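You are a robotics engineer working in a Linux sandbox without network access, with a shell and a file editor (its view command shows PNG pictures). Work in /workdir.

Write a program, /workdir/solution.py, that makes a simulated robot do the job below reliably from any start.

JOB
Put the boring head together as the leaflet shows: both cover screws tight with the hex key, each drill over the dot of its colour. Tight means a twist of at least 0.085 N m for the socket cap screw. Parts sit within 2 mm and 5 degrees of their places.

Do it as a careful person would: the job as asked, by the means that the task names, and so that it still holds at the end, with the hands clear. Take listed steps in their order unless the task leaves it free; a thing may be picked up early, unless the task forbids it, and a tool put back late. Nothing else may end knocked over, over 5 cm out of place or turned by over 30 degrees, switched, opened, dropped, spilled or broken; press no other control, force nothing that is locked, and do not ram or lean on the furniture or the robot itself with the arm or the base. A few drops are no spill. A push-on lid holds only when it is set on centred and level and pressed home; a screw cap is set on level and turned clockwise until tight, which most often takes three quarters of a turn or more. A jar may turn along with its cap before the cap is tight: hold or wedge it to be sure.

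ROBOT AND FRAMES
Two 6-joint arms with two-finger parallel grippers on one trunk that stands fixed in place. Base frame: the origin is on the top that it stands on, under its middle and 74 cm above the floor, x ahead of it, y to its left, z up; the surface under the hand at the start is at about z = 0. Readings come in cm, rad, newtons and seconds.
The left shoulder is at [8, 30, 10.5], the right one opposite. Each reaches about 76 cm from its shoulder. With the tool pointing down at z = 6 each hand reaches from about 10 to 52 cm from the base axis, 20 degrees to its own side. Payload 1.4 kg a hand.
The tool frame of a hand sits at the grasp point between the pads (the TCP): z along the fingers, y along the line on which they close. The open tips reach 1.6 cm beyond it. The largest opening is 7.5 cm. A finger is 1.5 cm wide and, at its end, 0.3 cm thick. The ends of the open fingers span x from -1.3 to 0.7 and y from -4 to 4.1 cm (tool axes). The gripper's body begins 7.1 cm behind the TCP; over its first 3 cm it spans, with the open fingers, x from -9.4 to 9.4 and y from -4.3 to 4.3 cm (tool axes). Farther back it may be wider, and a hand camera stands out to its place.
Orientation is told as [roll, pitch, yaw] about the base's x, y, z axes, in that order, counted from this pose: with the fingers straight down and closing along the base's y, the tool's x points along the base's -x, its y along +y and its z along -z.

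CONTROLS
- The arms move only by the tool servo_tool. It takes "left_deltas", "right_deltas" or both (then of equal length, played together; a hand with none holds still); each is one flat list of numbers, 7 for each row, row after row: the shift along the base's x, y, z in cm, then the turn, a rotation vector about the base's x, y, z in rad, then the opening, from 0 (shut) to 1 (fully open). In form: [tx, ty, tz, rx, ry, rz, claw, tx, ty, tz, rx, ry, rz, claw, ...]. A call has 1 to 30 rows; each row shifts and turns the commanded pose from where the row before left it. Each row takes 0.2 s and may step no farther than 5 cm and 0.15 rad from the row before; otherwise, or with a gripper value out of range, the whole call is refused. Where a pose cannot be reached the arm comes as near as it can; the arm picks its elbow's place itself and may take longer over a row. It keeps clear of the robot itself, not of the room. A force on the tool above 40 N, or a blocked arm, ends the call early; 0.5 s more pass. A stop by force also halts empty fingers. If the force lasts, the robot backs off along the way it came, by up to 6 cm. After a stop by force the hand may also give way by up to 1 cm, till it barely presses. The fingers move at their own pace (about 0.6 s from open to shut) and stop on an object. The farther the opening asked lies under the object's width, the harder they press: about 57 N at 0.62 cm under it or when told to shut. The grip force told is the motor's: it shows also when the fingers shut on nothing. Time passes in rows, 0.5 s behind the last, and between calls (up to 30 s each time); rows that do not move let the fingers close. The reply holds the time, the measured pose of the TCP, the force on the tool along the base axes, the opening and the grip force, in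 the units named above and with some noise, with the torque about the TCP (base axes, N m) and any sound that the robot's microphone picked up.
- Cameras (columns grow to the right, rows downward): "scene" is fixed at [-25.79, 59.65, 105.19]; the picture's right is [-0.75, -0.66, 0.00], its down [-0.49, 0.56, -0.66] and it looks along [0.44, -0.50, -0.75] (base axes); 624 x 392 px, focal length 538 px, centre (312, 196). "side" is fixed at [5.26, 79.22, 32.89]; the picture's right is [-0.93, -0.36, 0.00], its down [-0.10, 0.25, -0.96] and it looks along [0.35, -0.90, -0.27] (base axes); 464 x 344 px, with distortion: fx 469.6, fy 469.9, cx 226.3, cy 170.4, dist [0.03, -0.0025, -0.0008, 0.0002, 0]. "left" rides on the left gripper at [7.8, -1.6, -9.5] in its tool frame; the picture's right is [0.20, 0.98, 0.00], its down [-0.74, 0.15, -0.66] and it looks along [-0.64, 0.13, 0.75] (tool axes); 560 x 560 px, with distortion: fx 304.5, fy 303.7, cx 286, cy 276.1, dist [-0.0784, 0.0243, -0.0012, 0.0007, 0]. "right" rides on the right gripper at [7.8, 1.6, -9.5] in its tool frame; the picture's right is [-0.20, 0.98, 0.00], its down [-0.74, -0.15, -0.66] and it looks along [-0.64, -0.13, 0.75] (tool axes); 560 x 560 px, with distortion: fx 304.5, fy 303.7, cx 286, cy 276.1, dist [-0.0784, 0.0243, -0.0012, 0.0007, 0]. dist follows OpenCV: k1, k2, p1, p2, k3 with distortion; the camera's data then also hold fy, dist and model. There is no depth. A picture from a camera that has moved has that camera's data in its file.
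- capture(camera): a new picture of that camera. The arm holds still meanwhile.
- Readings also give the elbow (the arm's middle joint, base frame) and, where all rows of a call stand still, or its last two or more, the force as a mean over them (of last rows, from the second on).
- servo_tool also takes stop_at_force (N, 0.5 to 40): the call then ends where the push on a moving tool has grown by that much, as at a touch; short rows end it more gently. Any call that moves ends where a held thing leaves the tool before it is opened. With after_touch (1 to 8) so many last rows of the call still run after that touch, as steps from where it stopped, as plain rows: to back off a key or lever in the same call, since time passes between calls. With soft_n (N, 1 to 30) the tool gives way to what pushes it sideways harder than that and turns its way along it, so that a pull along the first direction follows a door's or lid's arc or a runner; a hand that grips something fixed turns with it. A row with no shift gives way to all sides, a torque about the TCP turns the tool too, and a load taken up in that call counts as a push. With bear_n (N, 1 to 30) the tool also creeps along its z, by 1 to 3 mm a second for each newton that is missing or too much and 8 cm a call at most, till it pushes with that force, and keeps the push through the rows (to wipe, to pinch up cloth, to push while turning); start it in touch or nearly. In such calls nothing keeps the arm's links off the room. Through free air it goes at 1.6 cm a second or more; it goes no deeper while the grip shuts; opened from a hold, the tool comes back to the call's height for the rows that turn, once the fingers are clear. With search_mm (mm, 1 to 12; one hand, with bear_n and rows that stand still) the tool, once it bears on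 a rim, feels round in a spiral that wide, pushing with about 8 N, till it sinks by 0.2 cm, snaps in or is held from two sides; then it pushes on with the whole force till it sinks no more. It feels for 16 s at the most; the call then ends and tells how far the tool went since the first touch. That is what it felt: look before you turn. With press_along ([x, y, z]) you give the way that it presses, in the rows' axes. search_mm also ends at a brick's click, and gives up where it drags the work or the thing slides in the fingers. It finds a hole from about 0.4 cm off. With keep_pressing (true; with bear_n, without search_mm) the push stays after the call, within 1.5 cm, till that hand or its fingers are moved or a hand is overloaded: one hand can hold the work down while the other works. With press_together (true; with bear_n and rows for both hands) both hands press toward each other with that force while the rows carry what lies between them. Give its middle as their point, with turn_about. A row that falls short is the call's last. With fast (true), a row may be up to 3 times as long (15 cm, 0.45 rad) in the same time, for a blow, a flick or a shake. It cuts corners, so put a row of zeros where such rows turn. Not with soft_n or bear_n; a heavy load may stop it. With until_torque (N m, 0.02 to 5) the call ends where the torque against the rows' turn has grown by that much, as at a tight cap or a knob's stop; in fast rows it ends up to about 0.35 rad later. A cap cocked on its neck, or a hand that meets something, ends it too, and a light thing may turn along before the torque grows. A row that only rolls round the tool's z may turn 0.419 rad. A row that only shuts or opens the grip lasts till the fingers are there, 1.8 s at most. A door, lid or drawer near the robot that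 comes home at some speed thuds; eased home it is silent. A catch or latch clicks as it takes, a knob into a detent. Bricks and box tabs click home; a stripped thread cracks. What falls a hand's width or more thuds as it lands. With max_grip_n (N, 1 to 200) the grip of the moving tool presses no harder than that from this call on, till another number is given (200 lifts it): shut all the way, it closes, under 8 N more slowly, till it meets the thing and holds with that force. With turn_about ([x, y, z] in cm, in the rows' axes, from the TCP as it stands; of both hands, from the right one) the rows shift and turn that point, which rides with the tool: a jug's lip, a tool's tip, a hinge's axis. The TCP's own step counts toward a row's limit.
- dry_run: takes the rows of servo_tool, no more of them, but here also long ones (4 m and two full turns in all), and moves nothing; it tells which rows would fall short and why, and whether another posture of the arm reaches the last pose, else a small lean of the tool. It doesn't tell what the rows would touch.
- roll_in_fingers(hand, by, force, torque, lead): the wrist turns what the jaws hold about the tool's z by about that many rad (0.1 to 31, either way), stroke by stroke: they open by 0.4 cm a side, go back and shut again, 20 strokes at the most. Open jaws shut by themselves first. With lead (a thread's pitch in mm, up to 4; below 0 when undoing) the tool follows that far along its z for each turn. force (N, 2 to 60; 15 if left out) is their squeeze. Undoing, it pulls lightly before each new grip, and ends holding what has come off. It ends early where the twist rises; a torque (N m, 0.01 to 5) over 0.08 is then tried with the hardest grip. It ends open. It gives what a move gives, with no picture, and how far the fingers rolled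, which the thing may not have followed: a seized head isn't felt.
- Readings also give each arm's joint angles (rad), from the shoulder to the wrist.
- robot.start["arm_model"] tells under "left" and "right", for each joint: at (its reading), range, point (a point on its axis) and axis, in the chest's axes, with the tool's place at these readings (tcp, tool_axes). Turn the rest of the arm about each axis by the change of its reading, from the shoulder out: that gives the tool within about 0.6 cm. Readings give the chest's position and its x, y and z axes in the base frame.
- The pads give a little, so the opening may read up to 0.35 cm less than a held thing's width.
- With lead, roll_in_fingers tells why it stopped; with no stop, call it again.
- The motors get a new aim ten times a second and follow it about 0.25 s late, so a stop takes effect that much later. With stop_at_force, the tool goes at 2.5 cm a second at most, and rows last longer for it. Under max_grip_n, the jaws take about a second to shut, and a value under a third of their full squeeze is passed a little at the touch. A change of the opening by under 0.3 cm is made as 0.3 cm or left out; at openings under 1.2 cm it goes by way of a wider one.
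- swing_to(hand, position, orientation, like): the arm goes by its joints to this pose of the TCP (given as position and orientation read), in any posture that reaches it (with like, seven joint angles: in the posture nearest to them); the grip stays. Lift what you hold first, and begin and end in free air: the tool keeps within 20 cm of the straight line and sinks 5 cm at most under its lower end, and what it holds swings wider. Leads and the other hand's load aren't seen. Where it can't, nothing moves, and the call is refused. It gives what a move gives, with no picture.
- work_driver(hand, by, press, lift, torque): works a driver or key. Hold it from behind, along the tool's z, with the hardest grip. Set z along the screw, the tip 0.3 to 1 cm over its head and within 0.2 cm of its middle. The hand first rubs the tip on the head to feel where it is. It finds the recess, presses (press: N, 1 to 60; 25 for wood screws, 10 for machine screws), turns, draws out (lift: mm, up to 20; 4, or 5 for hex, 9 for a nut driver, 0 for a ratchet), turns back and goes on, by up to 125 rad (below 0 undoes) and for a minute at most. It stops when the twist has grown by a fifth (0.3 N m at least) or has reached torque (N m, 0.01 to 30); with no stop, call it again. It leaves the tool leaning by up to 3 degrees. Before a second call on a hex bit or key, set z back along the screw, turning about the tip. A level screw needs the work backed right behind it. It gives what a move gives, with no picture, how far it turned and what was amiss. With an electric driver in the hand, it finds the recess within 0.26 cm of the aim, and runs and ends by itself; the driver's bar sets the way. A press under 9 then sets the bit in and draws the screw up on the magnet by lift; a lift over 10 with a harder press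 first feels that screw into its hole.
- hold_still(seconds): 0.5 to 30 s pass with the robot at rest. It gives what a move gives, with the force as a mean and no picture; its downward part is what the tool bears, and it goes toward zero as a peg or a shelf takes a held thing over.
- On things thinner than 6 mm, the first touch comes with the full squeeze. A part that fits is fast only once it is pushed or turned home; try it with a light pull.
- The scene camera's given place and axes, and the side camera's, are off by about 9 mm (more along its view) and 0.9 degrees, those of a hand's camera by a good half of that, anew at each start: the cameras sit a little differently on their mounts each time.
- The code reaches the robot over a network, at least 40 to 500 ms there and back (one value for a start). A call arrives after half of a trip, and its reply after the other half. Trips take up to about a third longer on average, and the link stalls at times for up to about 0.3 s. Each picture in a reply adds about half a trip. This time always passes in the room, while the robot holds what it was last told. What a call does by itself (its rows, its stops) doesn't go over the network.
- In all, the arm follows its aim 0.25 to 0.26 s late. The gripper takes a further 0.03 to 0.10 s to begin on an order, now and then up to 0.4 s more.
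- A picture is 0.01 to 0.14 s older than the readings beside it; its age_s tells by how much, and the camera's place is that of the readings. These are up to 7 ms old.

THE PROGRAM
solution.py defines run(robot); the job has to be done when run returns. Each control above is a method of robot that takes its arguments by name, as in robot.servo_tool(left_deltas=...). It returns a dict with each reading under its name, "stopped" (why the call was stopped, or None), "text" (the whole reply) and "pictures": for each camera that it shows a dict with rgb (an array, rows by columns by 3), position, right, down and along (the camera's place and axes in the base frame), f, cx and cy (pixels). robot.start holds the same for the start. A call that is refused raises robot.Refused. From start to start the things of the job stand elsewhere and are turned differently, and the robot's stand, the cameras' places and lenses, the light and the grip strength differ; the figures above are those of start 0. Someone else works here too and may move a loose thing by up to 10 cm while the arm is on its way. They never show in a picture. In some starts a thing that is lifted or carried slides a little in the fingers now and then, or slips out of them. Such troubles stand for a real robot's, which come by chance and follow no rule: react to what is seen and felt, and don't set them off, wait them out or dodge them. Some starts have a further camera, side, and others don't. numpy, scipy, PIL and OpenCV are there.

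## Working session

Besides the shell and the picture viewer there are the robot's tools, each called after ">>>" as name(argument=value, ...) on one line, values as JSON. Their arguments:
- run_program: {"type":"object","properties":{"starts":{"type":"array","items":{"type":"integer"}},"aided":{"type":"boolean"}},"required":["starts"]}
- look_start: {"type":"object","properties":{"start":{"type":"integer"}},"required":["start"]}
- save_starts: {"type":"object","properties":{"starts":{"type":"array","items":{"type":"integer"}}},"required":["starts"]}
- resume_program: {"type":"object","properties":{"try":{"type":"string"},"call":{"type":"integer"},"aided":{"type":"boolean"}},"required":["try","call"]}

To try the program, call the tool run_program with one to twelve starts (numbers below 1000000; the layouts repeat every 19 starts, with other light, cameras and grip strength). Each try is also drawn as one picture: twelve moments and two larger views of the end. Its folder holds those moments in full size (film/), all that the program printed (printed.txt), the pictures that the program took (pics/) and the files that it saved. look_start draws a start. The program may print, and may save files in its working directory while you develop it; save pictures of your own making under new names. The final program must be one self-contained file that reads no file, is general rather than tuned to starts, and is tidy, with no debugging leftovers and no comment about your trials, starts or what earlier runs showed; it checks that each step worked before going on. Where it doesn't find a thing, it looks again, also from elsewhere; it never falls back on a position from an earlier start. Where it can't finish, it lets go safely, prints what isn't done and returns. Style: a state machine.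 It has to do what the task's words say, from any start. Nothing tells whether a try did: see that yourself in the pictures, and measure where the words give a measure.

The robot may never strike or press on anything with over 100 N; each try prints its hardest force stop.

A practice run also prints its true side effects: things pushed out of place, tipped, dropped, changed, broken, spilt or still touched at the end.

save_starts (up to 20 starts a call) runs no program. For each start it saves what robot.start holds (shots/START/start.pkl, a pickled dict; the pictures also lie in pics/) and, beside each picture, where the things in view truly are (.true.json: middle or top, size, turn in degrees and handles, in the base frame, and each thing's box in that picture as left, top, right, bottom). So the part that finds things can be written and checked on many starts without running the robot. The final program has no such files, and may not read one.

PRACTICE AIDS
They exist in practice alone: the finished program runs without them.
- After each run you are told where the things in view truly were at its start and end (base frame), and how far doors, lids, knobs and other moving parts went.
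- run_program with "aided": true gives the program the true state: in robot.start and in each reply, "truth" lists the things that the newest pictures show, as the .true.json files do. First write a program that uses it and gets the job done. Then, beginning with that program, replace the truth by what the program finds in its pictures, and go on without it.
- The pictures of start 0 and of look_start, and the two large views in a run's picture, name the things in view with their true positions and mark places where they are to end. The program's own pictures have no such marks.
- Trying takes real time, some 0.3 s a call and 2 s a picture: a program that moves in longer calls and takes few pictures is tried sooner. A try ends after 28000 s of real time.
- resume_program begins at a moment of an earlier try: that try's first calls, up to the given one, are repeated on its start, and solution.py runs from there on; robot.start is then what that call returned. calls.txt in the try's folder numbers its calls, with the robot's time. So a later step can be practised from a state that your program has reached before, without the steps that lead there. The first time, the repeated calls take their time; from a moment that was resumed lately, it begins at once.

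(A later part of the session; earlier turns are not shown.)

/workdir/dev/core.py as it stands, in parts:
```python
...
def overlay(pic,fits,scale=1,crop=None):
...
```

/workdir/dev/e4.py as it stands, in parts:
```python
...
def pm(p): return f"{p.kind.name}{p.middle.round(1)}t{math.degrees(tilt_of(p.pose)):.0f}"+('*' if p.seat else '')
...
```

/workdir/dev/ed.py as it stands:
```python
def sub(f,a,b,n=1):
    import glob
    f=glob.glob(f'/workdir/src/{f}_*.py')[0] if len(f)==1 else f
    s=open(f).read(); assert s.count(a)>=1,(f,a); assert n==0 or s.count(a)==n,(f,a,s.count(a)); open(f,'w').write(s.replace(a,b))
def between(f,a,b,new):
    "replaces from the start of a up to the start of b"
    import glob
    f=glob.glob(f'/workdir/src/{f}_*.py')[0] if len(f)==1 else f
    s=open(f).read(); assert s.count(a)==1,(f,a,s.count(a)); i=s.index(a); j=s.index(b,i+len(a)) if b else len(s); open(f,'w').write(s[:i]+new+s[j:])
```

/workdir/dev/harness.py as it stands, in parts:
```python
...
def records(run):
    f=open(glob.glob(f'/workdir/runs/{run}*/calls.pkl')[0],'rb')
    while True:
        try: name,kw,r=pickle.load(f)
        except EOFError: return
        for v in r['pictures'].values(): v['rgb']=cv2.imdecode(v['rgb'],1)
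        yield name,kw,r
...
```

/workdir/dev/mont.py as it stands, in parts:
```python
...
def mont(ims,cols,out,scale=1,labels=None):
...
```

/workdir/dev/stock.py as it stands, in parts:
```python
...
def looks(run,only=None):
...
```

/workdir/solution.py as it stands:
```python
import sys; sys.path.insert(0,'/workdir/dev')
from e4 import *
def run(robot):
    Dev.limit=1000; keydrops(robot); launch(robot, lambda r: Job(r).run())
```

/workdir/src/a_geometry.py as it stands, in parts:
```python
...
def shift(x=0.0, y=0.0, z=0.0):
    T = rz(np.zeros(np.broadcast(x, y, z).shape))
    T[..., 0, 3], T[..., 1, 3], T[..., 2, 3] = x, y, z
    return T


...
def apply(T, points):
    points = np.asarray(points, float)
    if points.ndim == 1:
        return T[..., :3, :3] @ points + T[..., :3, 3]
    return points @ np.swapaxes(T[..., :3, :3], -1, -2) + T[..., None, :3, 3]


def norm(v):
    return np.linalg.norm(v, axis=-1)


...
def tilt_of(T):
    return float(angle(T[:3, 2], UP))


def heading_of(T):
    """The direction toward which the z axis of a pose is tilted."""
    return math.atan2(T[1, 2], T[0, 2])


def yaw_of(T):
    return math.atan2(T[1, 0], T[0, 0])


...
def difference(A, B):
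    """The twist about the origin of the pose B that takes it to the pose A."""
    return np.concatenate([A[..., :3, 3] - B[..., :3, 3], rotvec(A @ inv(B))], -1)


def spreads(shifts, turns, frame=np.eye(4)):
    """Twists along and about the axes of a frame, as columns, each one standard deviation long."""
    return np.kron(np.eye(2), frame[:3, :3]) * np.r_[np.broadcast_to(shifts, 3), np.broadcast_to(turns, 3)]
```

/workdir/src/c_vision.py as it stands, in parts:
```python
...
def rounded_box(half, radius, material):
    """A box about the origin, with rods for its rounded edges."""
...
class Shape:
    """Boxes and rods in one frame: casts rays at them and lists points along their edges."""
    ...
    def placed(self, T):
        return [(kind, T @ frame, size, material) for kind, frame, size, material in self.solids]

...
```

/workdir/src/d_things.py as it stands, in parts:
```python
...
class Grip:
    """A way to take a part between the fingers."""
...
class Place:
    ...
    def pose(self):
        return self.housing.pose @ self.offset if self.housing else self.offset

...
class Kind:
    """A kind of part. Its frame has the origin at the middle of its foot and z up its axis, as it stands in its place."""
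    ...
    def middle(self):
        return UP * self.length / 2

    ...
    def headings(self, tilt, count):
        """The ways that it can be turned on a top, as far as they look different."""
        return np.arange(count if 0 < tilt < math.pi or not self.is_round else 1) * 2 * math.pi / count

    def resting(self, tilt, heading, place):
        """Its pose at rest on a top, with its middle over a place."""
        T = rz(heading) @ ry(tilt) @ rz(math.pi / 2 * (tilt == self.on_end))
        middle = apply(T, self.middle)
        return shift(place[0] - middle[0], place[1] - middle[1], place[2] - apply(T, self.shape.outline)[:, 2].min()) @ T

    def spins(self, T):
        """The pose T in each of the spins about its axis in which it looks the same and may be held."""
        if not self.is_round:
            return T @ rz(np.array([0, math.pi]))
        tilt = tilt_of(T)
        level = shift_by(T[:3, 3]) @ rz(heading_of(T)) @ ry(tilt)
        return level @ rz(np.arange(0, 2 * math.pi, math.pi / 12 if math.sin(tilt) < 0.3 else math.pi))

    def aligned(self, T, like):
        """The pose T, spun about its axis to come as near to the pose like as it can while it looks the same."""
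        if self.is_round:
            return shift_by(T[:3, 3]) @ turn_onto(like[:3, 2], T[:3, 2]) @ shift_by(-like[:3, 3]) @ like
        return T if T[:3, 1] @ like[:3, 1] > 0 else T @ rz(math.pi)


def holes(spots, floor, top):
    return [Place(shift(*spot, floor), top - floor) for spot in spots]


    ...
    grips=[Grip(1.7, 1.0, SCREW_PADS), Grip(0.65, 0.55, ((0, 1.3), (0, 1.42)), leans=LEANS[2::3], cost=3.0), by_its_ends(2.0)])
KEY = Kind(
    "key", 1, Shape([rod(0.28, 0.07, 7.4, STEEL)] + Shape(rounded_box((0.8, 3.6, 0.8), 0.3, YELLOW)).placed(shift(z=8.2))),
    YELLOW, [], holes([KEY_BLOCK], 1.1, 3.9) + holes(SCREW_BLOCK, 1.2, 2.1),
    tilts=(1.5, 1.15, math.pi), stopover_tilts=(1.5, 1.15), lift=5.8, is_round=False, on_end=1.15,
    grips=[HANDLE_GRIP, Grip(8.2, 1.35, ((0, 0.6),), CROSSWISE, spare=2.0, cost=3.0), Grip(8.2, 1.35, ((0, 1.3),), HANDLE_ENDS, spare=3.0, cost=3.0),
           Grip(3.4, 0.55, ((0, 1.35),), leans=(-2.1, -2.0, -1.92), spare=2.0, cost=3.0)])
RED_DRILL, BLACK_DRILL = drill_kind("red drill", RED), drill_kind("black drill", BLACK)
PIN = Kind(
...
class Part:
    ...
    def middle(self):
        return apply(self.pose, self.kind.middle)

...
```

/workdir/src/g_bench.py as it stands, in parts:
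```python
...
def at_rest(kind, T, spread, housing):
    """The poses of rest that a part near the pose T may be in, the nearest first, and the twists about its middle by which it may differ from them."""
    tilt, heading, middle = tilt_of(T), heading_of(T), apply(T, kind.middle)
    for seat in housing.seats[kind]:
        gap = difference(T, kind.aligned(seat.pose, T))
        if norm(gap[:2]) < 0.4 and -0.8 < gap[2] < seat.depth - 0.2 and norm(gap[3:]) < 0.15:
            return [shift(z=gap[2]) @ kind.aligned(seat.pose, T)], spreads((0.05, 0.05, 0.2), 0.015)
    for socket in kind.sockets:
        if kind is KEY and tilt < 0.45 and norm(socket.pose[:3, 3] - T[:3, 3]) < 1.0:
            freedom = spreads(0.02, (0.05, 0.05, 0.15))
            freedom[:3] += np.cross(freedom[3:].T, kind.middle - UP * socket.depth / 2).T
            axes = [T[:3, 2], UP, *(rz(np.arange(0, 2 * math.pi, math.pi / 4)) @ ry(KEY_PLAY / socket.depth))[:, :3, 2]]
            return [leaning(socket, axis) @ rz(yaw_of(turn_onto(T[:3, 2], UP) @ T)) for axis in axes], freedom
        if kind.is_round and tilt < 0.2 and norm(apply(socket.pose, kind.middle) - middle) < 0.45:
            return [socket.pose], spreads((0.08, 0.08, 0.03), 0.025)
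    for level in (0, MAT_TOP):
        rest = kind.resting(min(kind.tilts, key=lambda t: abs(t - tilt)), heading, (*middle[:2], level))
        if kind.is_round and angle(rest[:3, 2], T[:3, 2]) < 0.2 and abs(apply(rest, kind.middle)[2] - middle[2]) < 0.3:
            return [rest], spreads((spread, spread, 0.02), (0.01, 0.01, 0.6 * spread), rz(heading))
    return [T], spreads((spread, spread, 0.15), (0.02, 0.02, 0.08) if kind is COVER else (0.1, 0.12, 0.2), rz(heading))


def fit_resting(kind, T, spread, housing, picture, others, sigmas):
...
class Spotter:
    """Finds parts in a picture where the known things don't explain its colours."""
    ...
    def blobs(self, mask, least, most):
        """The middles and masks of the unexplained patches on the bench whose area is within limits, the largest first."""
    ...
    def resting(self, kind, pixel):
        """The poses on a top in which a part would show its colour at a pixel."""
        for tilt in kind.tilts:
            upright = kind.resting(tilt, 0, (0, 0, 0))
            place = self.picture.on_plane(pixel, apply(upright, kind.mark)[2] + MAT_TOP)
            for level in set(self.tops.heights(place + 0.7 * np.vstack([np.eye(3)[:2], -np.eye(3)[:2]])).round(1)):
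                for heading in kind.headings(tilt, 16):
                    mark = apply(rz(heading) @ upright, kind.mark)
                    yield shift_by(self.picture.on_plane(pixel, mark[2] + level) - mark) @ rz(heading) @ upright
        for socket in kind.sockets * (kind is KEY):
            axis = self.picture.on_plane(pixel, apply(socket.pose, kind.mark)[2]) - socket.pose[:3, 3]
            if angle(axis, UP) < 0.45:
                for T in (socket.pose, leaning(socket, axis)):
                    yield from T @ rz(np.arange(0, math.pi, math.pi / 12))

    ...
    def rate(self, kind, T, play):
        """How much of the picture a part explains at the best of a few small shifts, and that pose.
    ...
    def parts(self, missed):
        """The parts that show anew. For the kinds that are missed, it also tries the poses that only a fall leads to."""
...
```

```bash
cd /workdir/dev; cat > /tmp/e.py <<'E'
from ed import *
between('d','KEY = Kind(','RED_DRILL, BLACK_DRILL =','''KEY = Kind(
    "key", 1, Shape([rod(0.28, 0.07, 7.2, STEEL)] + Shape(rounded_box((0.8, 3.6, 0.9), 0.4, YELLOW)).placed(shift(z=8.1))),
    YELLOW, [], holes([KEY_BLOCK], 1.1, 3.9) + holes(SCREW_BLOCK, 1.2, 2.1),
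    tilts=(1.56, 1.15, math.pi), stopover_tilts=(1.56, 1.15, math.pi), lift=5.8, is_round=False, on_end=1.15,
    grips=[HANDLE_GRIP, Grip(8.1, 1.55, ((0, 0.6),), CROSSWISE, spare=2.0, cost=3.0), Grip(8.1, 1.75, ((0, 1.2),), HANDLE_ENDS, spare=2.0, cost=3.0),
           Grip(3.4, 0.55, ((0, 1.2),), leans=tuple(LEANS + math.pi), spare=2.0, cost=3.0)])
''')
sub('d','''    def spins(self, T):''','''    def nearest_rest(self, T, level):
        """Its pose at rest on a top of some height that comes nearest to the pose T."""
        place = (*apply(T, self.middle)[:2], level)
        rests = [self.resting(tilt, heading_of(T) if self.is_round else yaw_of(spun @ inv(self.resting(tilt, 0, place))), place)
                 for tilt in self.tilts for spun in ([T] if self.is_round else self.spins(T))]
        return min(rests, key=lambda rest: self.turn_between(rest, T))

    def turn_between(self, A, B):
        return norm(difference(self.aligned(A, B), B)[3:])

    def spins(self, T):''')
between('g','''        rest = kind.resting(min(kind.tilts''','''    return [T], spreads((spread, spread, 0.15)''','''        rest = kind.nearest_rest(T, level)
        if kind is not COVER and kind.turn_between(rest, T) < 0.2 and abs(apply(rest, kind.middle)[2] - middle[2]) < 0.3:
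            give = 4 if kind is KEY else 1
            return [rest], spreads((spread, spread, 0.02 * give), (0.01 * give, 0.01 * give, 0.6 * spread), rz(heading))
''')
sub('g','kind.headings(tilt, 16)','kind.headings(tilt, 16 if kind.is_round else 40)')
E
PYTHONPATH=$PYTHONPATH:. python /tmp/e.py; cat > keyfind.py <<'E'
from stock import *
def keytruths(run):
    out=[]
    for i,(name,kw,r) in enumerate(records(run)):
        t=r.get('truth') or []
        if isinstance(t,dict): t=t.get('things',t)
        out+=[(i,np.array(x['centre']),x['yaw'],x['tilt']) for x in t if 'hex key' in x.get('name','')]
    return out
run=sys.argv[1]; tr=keytruths(run); lo,hi,step=map(int,sys.argv[2:5]); s=''; n=0
for p,d in looks(run,range(lo,hi,step)):
    if d['held'] or not p.trusted: continue
    t=time.time(); sp=Spotter(p,d['H'],d['fixtures'],[s for o in d['parts'] if o.kind is not KEY for s in o.solids])
    nb=len(sp.blobs((sp.evidence[YELLOW] > 0.9) & (p.likelihood[YELLOW] > 0.15), 0.25, 30))
    F=[q for q in sp.parts([KEY]) if q.kind is KEY]
    near=min(tr,key=lambda x:abs(x[0]-d['n'])) if tr else None
    if nb: print(run[-2:],d['npic'],nb,[f'{pm(q)} hz{q.pose[2,1]:.2f} d{q.seen_from:.0f}' for q in F],near and f"true {near[1]-(*d['org'],0)} t{near[3]} dn{near[0]-d['n']}",f'{time.time()-t:.1f}s')
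E
for r in 82 83 84 85 86 87 88 89; do python keyfind.py 036_start$r 14 70 5 > /tmp/k$r.txt & done; wait; cat /tmp/k8?.txt
```

```text
82 19 1 [] None 8.7s
82 24 2 [] None 7.3s
82 34 1 [] None 6.5s
82 39 1 [] None 6.2s
82 44 1 ['key[-9.8 -0.2  2.6]t101 hz0.01 d28'] None 3.2s
82 49 1 ['key[-10.9   0.4   3.3]t112 hz-0.02 d18'] None 2.3s
82 54 1 [] None 1.4s
82 59 1 ['key[-10.8   0.4   3.4]t114 hz0.02 d17'] None 1.1s
82 64 1 [] None 1.2s
82 69 1 [] None 1.1s
83 14 1 ['key[-8.   5.6  1.6]t89 hz0.01 d26'] true [-8.   5.6  1.7] t90 dn-1 3.0s
83 19 1 ['key[-7.9  5.5  1.6]t89 hz0.02 d28'] true [-7.9  5.5  1.7] t90 dn3 3.8s
83 24 1 [] true [-7.9  5.4  1.7] t90 dn-1 7.9s
83 29 1 ['key[-7.9  5.5  1.6]t91 hz-0.05 d13'] true [-7.9  5.4  1.7] t90 dn0 3.6s
83 39 1 ['key[-7.9  5.2  1.6]t89 hz0.01 d16'] true [-7.9  5.2  1.7] t90 dn-13 2.6s
83 54 1 [] true [-7.9  5.2  1.7] t90 dn-68 5.9s
83 64 1 [] true [-7.9  5.2  1.7] t90 dn-103 2.4s
83 69 1 [] true [-7.9  5.2  1.7] t90 dn-123 1.7s
84 14 1 ['key[  8.5 -19.1   5.4]t179 hz-0.01 d16'] None 2.8s
84 19 1 ['key[ 10.2 -19.3   5.4]t180 hz-0.01 d11'] None 2.3s
84 29 1 ['key[ 11.6 -20.4   5.3]t180 hz0.00 d16'] None 2.0s
84 34 2 ['key[ 11.9 -19.6   5.4]t179 hz0.01 d17'] None 3.9s
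84 39 1 ['key[ 10.4 -19.9   5.3]t180 hz0.00 d16'] None 2.7s
84 44 1 ['key[ 11.4 -20.6   5.4]t179 hz-0.01 d18'] None 4.2s
84 49 1 ['key[ 10.1 -19.9   5.3]t180 hz0.00 d17'] None 3.3s
84 54 1 ['key[ 10.3 -19.1   5.3]t180 hz0.00 d14'] None 1.8s
84 64 1 ['key[-13.4 -27.6   0.8]t89 hz-0.01 d18'] None 1.8s
84 69 1 ['key[-14.2 -29.1   0.8]t90 hz-0.00 d20'] None 1.4s
85 14 1 ['key[ 10.5 -27.    5.6]t0 hz-0.00 d23'] None 2.3s
85 29 1 ['key[ -7.4 -16.2   6.2]t176 hz0.08 d30'] None 7.3s
85 34 1 [] None 6.8s
85 39 1 ['key[-10.4 -17.3   1.6]t88 hz0.00 d27'] None 1.6s
85 44 1 [] None 3.5s
85 49 1 ['key[-10.  -17.    1.6]t90 hz-0.01 d15'] None 1.2s
85 54 1 [] None 4.5s
85 59 1 [] None 2.9s
85 64 1 ['key[-10.2 -17.3   1.6]t88 hz-0.00 d27'] None 0.5s
85 69 1 ['key[ -3.3 -16.4   1.7]t90 hz-0.01 d26'] None 0.9s
86 14 1 ['key[ 10.5 -27.    5.6]t0 hz-0.00 d38'] None 2.8s
86 24 1 ['key[ -9.8 -19.7   1.6]t90 hz-0.00 d21'] None 2.4s
86 29 1 ['key[ -9.6 -19.7   1.8]t90 hz-0.02 d18'] None 3.2s
86 34 1 ['key[ -9.7 -19.7   1.7]t91 hz-0.00 d20'] None 2.1s
86 39 1 [] None 6.6s
86 44 1 ['key[ -9.4 -19.6   1.6]t89 hz0.02 d14'] None 1.4s
86 49 1 ['key[ -9.2 -19.6   1.7]t91 hz0.01 d30'] None 1.8s
86 54 1 ['key[ -9.1 -19.5   1.7]t90 hz-0.01 d18'] None 2.5s
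86 59 1 ['key[ -9.2 -19.5   1.7]t91 hz-0.00 d20'] None 1.7s
86 64 1 ['key[ -9.1 -19.5   1.7]t89 hz-0.03 d16'] None 2.2s
86 69 1 ['key[ -9.  -19.4   1.7]t91 hz0.01 d31'] None 1.0s
87 19 2 ['key[ 10.5 -27.    5.6]t1 hz0.01 d35'] true [ 10.5 -27.    5.6] t0 dn-21 2.3s
87 24 1 ['key[ -7.7 -12.3   3.1]t69 hz0.94 d24'] true [ 10.5 -27.    5.6] t0 dn-41 2.9s
87 29 1 [] true [ 10.5 -27.    5.6] t0 dn-57 6.4s
87 34 1 ['key[ -6.4 -13.8   4. ]t87 hz1.00 d19'] true [ 10.5 -27.    5.6] t0 dn-75 8.2s
87 64 1 ['key[ 10.5 -27.    5.6]t0 hz-0.00 d17'] true [-15.4 -21.5   1.7] t90 dn20 2.2s
87 69 1 ['key[-15.4 -21.5   1.7]t89 hz-0.03 d17'] true [-15.4 -21.5   1.7] t90 dn0 1.8s
88 19 1 ['key[-11.4 -18.    1.7]t91 hz-0.00 d20'] None 3.4s
88 24 1 ['key[-11.4 -18.    1.7]t90 hz0.01 d20'] None 3.1s
88 29 1 ['key[-11.3 -18.2   1.7]t90 hz0.01 d18'] None 2.7s
88 34 1 ['key[-11.2 -18.1   1.7]t92 hz-0.01 d13'] None 2.7s
88 39 1 ['key[-11.3 -18.1   1.7]t90 hz-0.01 d13'] None 2.6s
88 44 1 ['key[-11.4 -18.2   1.7]t90 hz0.00 d20'] None 2.9s
88 49 1 [] None 5.8s
88 54 1 ['key[-11.6 -18.1   1.7]t90 hz-0.02 d12'] None 2.4s
88 59 1 ['key[-11.5 -18.1   1.7]t90 hz0.01 d17'] None 1.9s
88 64 1 ['key[-11.5 -18.1   1.7]t90 hz0.01 d15'] None 1.2s
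88 69 1 ['key[-11.5 -18.1   1.7]t90 hz0.00 d18'] None 1.2s
89 14 1 [] None 9.6s
89 29 1 [] None 9.3s
89 34 1 [] None 3.4s
```

```bash
cd /workdir/dev; cat > /tmp/a.py <<'E'
from stock import *
ims=[];lab=[]
for r,ns in ((82,(19,24,34,54,59)),(83,(24,54,64)),(85,(29,34,44,54)),(86,(39,)),(87,(29,34)),(88,(49,)),(89,(14,29,34))):
  for p,d in looks(f'036_start{r}',ns):
    sp=Spotter(p,d['H'],d['fixtures'],[s for o in d['parts'] if o.kind is not KEY for s in o.solids])
    c=sp.blobs((sp.evidence[YELLOW] > 0.9) & (p.likelihood[YELLOW] > 0.15), 0.25, 30)[0][0].clip(100,520)
    ims.append(overlay(p,[],1.5,(c[0]-100,c[1]-100,c[0]+100,c[1]+100))); lab.append(f"{r}/{d['npic']}")
mont(ims,5,'/workdir/v/m.png',1,lab)
E
PYTHONPATH=$PYTHONPATH:. python /tmp/a.py
```

```text
(no output)
```

View /workdir/v/m.png

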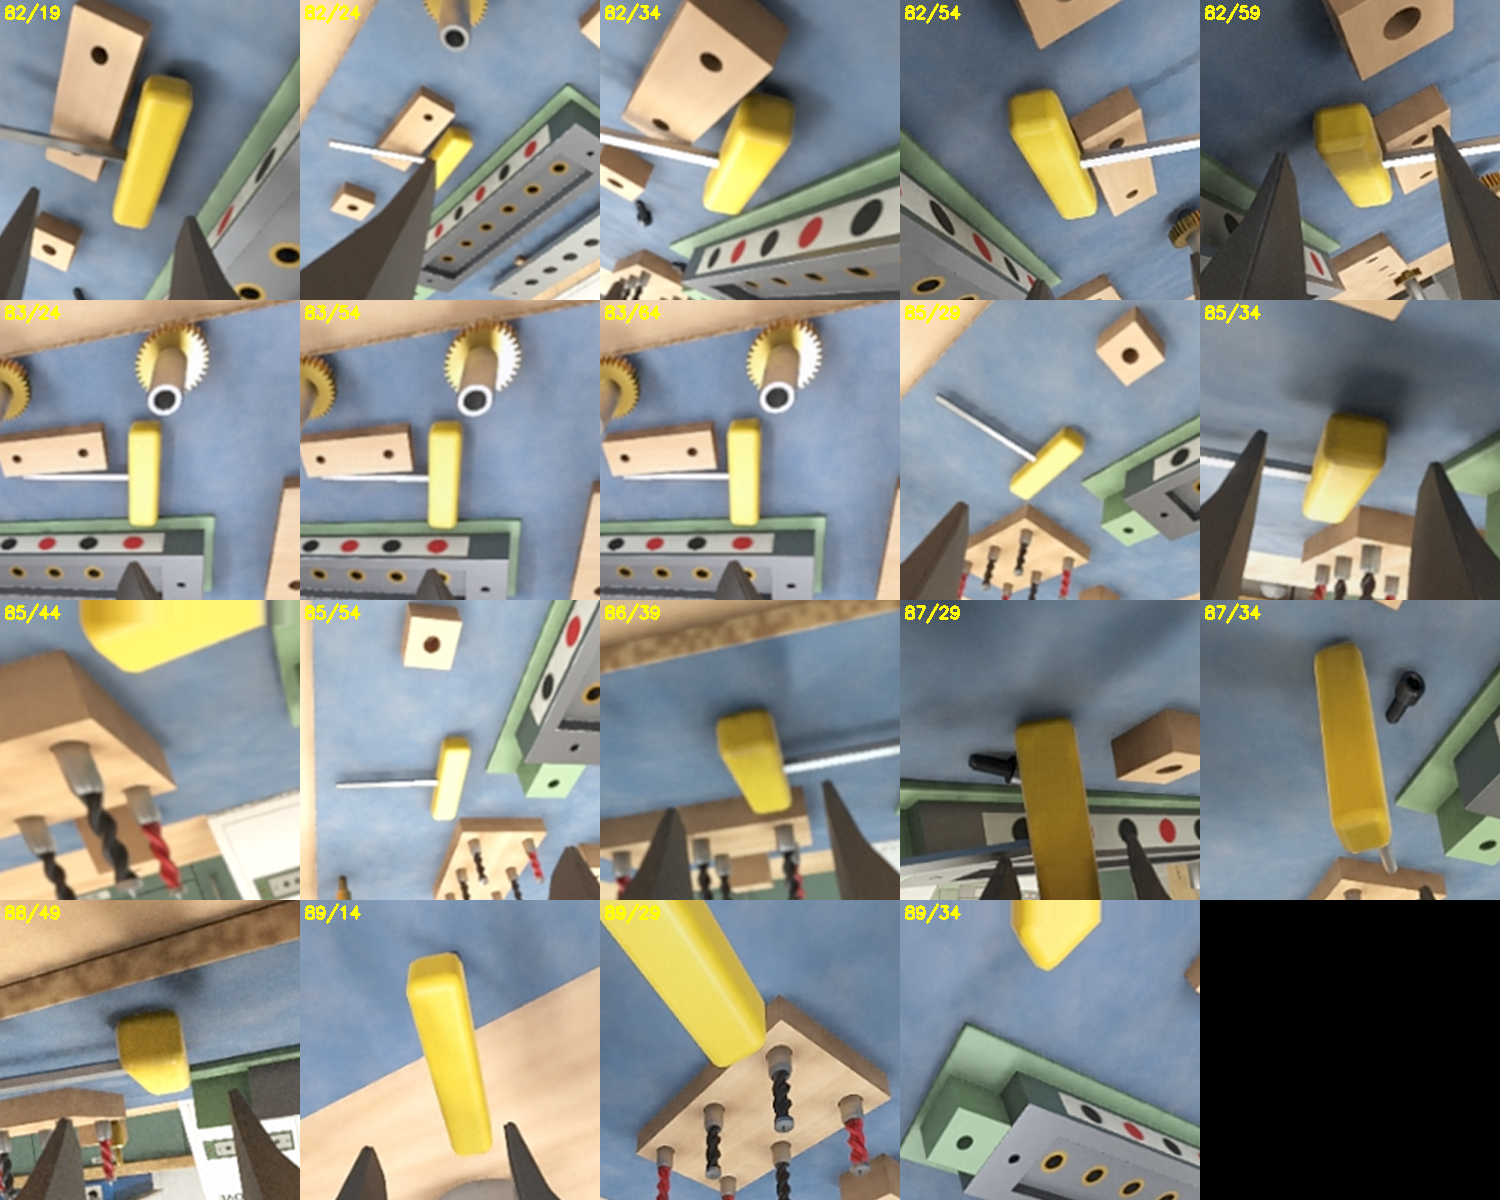

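```bash
cd /workdir/dev; cat > /tmp/e.py <<'E'
from ed import *
sub('d','tilts=(1.56, 1.15, math.pi), stopover_tilts=(1.56, 1.15, math.pi)','tilts=(1.56, 1.15, math.pi, 0), stopover_tilts=(1.56, 1.15, math.pi)')
E
PYTHONPATH=$PYTHONPATH:. python /tmp/e.py; cat > /tmp/a.py <<'E'
from stock import *
ims=[];lab=[]
for r,ns in ((82,(19,54)),(83,(24,)),(85,(29,34,54)),(86,(39,)),(89,(14,))):
  for p,d in looks(f'036_start{r}',ns):
    sp=Spotter(p,d['H'],d['fixtures'],[s for o in d['parts'] if o.kind is not KEY for s in o.solids])
    c=sp.blobs((sp.evidence[YELLOW] > 0.9) & (p.likelihood[YELLOW] > 0.15), 0.25, 30)[0][0]
    for g in (sp.resting,sp.propped):
        R=sorted([sp.rate(KEY,T,0.6) for T in g(KEY,c)],key=lambda x:-x[0])[:4]; s=''; F=[]
        for sc,T in R:
            f=fit_resting(KEY,T,0.25,d['H'],p,sp.known,(3,1.5,1)); F.append(f); s+=f' | {sc:.0f} t{math.degrees(tilt_of(T)):.0f} h{math.degrees(heading_of(T)):.0f} s{f.support:.2f} n{f.count} x{f.strain:.1f}'
        print(r,d['npic'],g.__name__[:4],s)
        if (g==sp.resting)!=(r==82): e=c.clip(100,520); ims.append(overlay(p,F[:1],2,(e[0]-100,e[1]-100,e[0]+100,e[1]+100))); lab.append(f"{r}/{d['npic']}")
mont(ims,4,'/workdir/v/m.png',1,lab)
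E
PYTHONPATH=$PYTHONPATH:. python /tmp/a.py
```

```text
82 19 rest  | 4003 t89 h-171 s0.52 n351 x2.2 | 3861 t89 h9 s0.46 n308 x3.4 | 3482 t89 h180 s0.52 n350 x3.1 | 3318 t89 h0 s0.44 n315 x1.8
82 19 prop  | 3684 t120 h0 s0.68 n383 x5.2 | 3536 t140 h180 s0.45 n260 x2.2 | 3497 t100 h0 s0.50 n365 x1.5 | 3485 t120 h180 s0.38 n279 x3.6
82 54 rest  | 3242 t89 h180 s0.44 n279 x3.5 | 2962 t89 h0 s0.47 n319 x2.5 | 2742 t89 h171 s0.44 n278 x3.6 | 2445 t89 h-9 s0.38 n319 x1.8
82 54 prop  | 3166 t120 h0 s0.70 n403 x4.7 | 2946 t140 h180 s0.40 n243 x1.6 | 2896 t160 h-90 s0.35 n346 x1.7 | 2867 t140 h0 s0.40 n314 x2.1
83 24 rest  | 771 t89 h81 s0.57 n320 x4.3 | 729 t66 h-27 s0.27 n322 x2.6 | 638 t66 h-18 s0.30 n286 x4.6 | 626 t180 h81 s0.33 n332 x3.6
83 24 prop  | 892 t100 h158 s0.29 n338 x1.7 | 835 t80 h-45 s0.33 n348 x1.6 | 710 t100 h90 s0.53 n362 x2.4 | 657 t120 h0 s0.32 n325 x2.7
85 29 rest  | 0 t89 h0 s0.60 n411 x3.5 | 0 t89 h9 s0.75 n407 x3.0 | 0 t89 h18 s0.75 n407 x1.8 | -0 t89 h27 s0.75 n407 x2.3
85 29 prop  | 451 t160 h112 s0.59 n345 x2.8 | 422 t120 h158 s0.39 n374 x2.7 | 358 t140 h112 s0.50 n381 x3.1 | -0 t60 h0 s0.35 n455 x3.4
85 34 rest  | -0 t89 h0 s0.34 n370 x3.7 | -0 t89 h9 s0.47 n376 x3.0 | -0 t89 h18 s0.52 n369 x2.6 | -0 t89 h27 s0.24 n398 x1.7
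85 34 prop  | -0 t80 h0 s0.24 n397 x2.8 | -0 t100 h0 s0.43 n373 x3.9 | -0 t120 h0 s0.29 n283 x1.9 | -0 t140 h0 s0.33 n311 x1.9
85 54 rest  | -0 t89 h0 s0.44 n383 x4.6 | -0 t89 h9 s0.48 n414 x5.3 | -0 t89 h18 s0.58 n398 x5.0 | -0 t89 h27 s0.49 n392 x4.6
85 54 prop  | -0 t60 h0 s0.23 n372 x1.9 | -0 t80 h0 s0.25 n380 x2.5 | -0 t100 h0 s0.55 n404 x4.8 | -0 t120 h0 s0.47 n387 x3.8
86 39 rest  | -0 t89 h0 s0.11 n400 x1.4 | -0 t89 h9 s0.16 n345 x1.1 | -0 t89 h18 s0.15 n361 x1.6 | -0 t89 h27 s0.14 n348 x1.6
86 39 prop  | -0 t80 h0 s0.12 n357 x1.0 | -0 t100 h0 s0.15 n436 x1.9 | -0 t120 h0 s0.11 n358 x1.1 | -0 t140 h0 s0.22 n381 x2.3
89 14 rest  | 5495 t0 h0 s0.85 n218 x0.6 | 5495 t0 h0 s0.85 n218 x0.6 | 4224 t0 h0 s0.85 n218 x1.1 | 4224 t0 h0 s0.85 n218 x1.1
89 14 prop  | 4606 t60 h-113 s0.44 n351 x4.7 | 4351 t60 h0 s0.31 n337 x2.5 | 4249 t60 h68 s0.50 n320 x7.3 | 3758 t120 h180 s0.25 n362 x3.2
```

View /workdir/v/m.png

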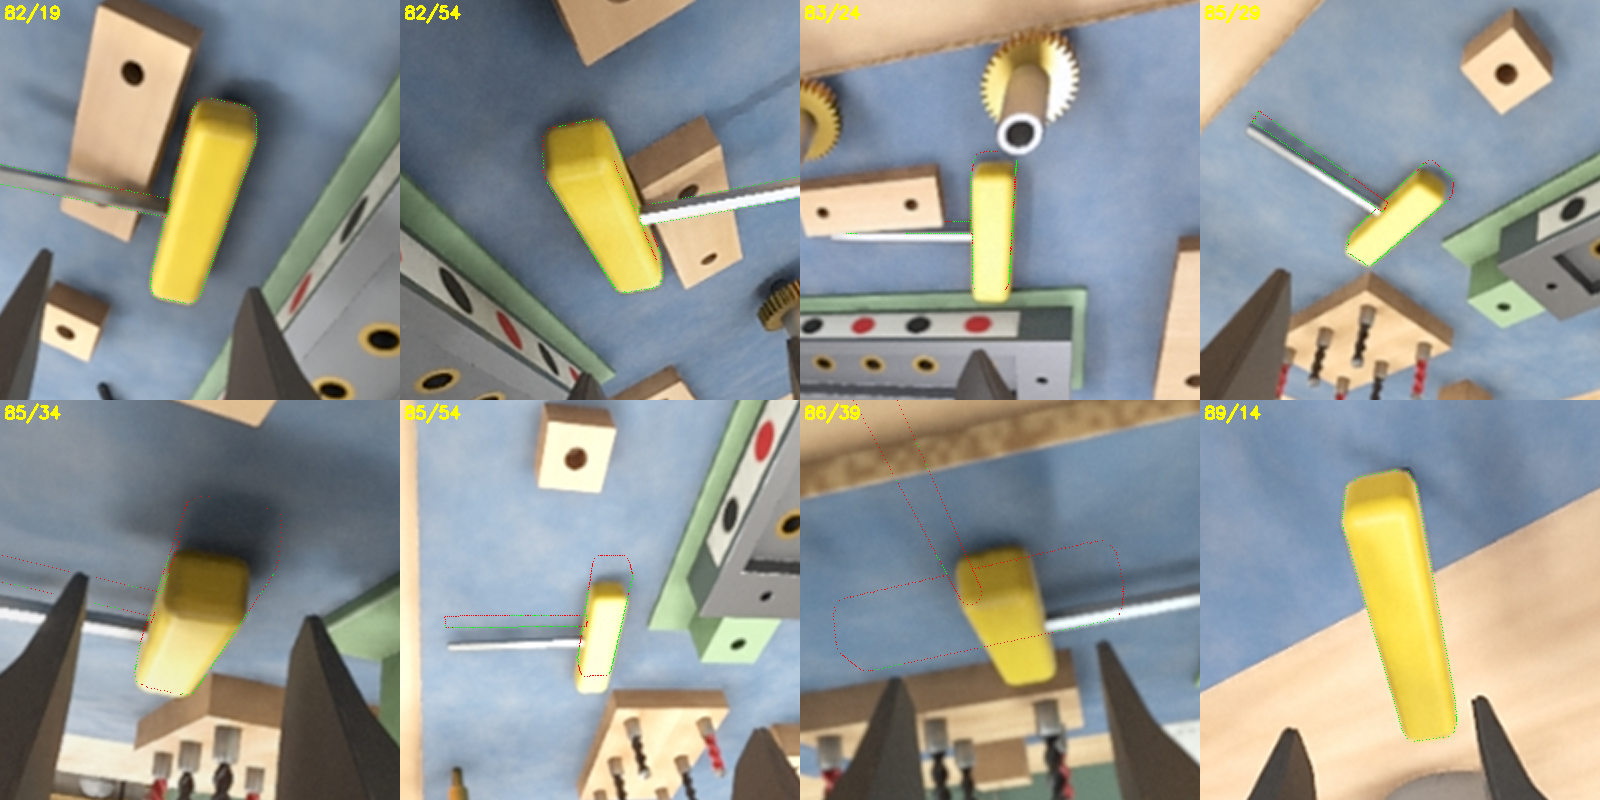

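```bash
cd /workdir/dev; cat > /tmp/a.py <<'E'
from stock import *
for r,ns in ((83,(24,)),(85,(29,34,54)),(89,(29,))):
  for p,d in looks(f'036_start{r}',ns):
    R,G,B=cv2.split(np.log(cv2.GaussianBlur(p.rgb,(0,0),0.7)+12)); c=np.array([R-B,G-(R+B)/2,(R+G+B)/3])-p.tint[:,None,None]
    m=(p.rgb[...,1]>235)&(p.rgb[...,2]<p.rgb[...,1]-55)&(p.rgb[...,1]>p.rgb[...,0]-12)
    m=cv2.erode(m.astype(np.uint8),np.ones((5,5)))>0
    print(r,d['npic'],m.sum(),p.tint,np.percentile(c[:,m],(10,50,90),axis=1).T.ravel(),np.median(p.rgb[m],0))
E
PYTHONPATH=$PYTHONPATH:. python /tmp/a.py
```

```text
83 24 565 [ 0.16 -0.02  4.99] [0.24 0.29 0.35 0.23 0.25 0.27 0.41 0.43 0.45] [251.63 252.19 156.32]
85 29 294 [0.2  0.01 4.98] [0.27 0.28 0.29 0.22 0.23 0.24 0.43 0.44 0.44] [254.82 253.4  152.32]
85 34 134 [0.2  0.01 4.7 ] [0.11 0.14 0.18 0.13 0.15 0.17 0.7  0.71 0.73] [239.59 237.84 167.17]
85 54 120 [0.2  0.01 5.1 ] [-0.08 -0.08 -0.08  0.19  0.19  0.19  0.3   0.31  0.31] [209.02 243.11 184.47]Traceback (most recent call last):
  File "/tmp/a.py", line 7, in <module>
    print(r,d['npic'],m.sum(),p.tint,np.percentile(c[:,m],(10,50,90),axis=1).T.ravel(),np.median(p.rgb[m],0))
                                     ~~~~~~~~~~~~~^^^^^^^^^^^^^^^^^^^^^^^^^^
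    return _quantile_unchecked(
        a, q, axis, out, overwrite_input, method, keepdims, weights)
    return _ureduce(a,
                    func=_quantile_ureduce_func,
    ...<5 lines>...
                    overwrite_input=overwrite_input,
                    method=method)
    r = func(a, **kwargs)
    result = _quantile(arr,
                       quantiles=q,
    ...<2 lines>...
                       out=out,
                       weights=wgt)
    slices_having_nans = np.isnan(arr[-1, ...])
                                  ~~~^^^^^^^^^
IndexError: index -1 is out of bounds for axis 0 with size 0
```

```bash
cd /workdir; ls; wc -l src/*; ls runs | tail -30; cat dev/ed.py; cat dev/build.py
```

```text
dev
old
pics
runs
shots
solution.py
src
start0
v
   117 src/a_geometry.py
   134 src/b_arm.py
   366 src/c_vision.py
   343 src/d_things.py
   138 src/e_hand.py
   205 src/f_planning.py
   453 src/g_bench.py
   228 src/h_carrying.py
   147 src/i_key.py
   310 src/j_job.py
  2441 total
032_start76
032_start77
032_start78
033_start82
033_start83
033_start84
033_start85
033_start86
033_start87
033_start89
033_start94
033_start97
034_start100
034_start88
034_start90
034_start92
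034_start93
034_start95
034_start96
034_start98
034_start99
036_start82
036_start83
036_start84
036_start85
036_start86
036_start87
036_start88
036_start89
036_start92
def sub(f,a,b,n=1):
    import glob
    f=glob.glob(f'/workdir/src/{f}_*.py')[0] if len(f)==1 else f
    s=open(f).read(); assert s.count(a)>=1,(f,a); assert n==0 or s.count(a)==n,(f,a,s.count(a)); open(f,'w').write(s.replace(a,b))
def between(f,a,b,new):
    "replaces from the start of a up to the start of b"
    import glob
    f=glob.glob(f'/workdir/src/{f}_*.py')[0] if len(f)==1 else f
    s=open(f).read(); assert s.count(a)==1,(f,a,s.count(a)); i=s.index(a); j=s.index(b,i+len(a)) if b else len(s); open(f,'w').write(s[:i]+new+s[j:])
import glob
HEAD='''"""Puts the boring head together: spindles, cover, screws (tightened with the hex key), drills and index pin.

The hand cameras measure everything against a model of the kit, which also calibrates the soft arms as they work.
A state machine (Job) picks the next open step of the leaflet from what the pictures show, carries the part there,
puts it in by touch, and counts the step as done only when a picture shows the part in its place.
"""

'''
s=HEAD+''.join(open(f).read().rstrip('\n')+'\n\n\n' for f in sorted(glob.glob('/workdir/src/[a-y]_*.py'))).rstrip('\n')+'\n'
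open('/workdir/solution.py','w').write(s); compile(s,'solution.py','exec'); print(len(s.split('\n')),'lines')
```

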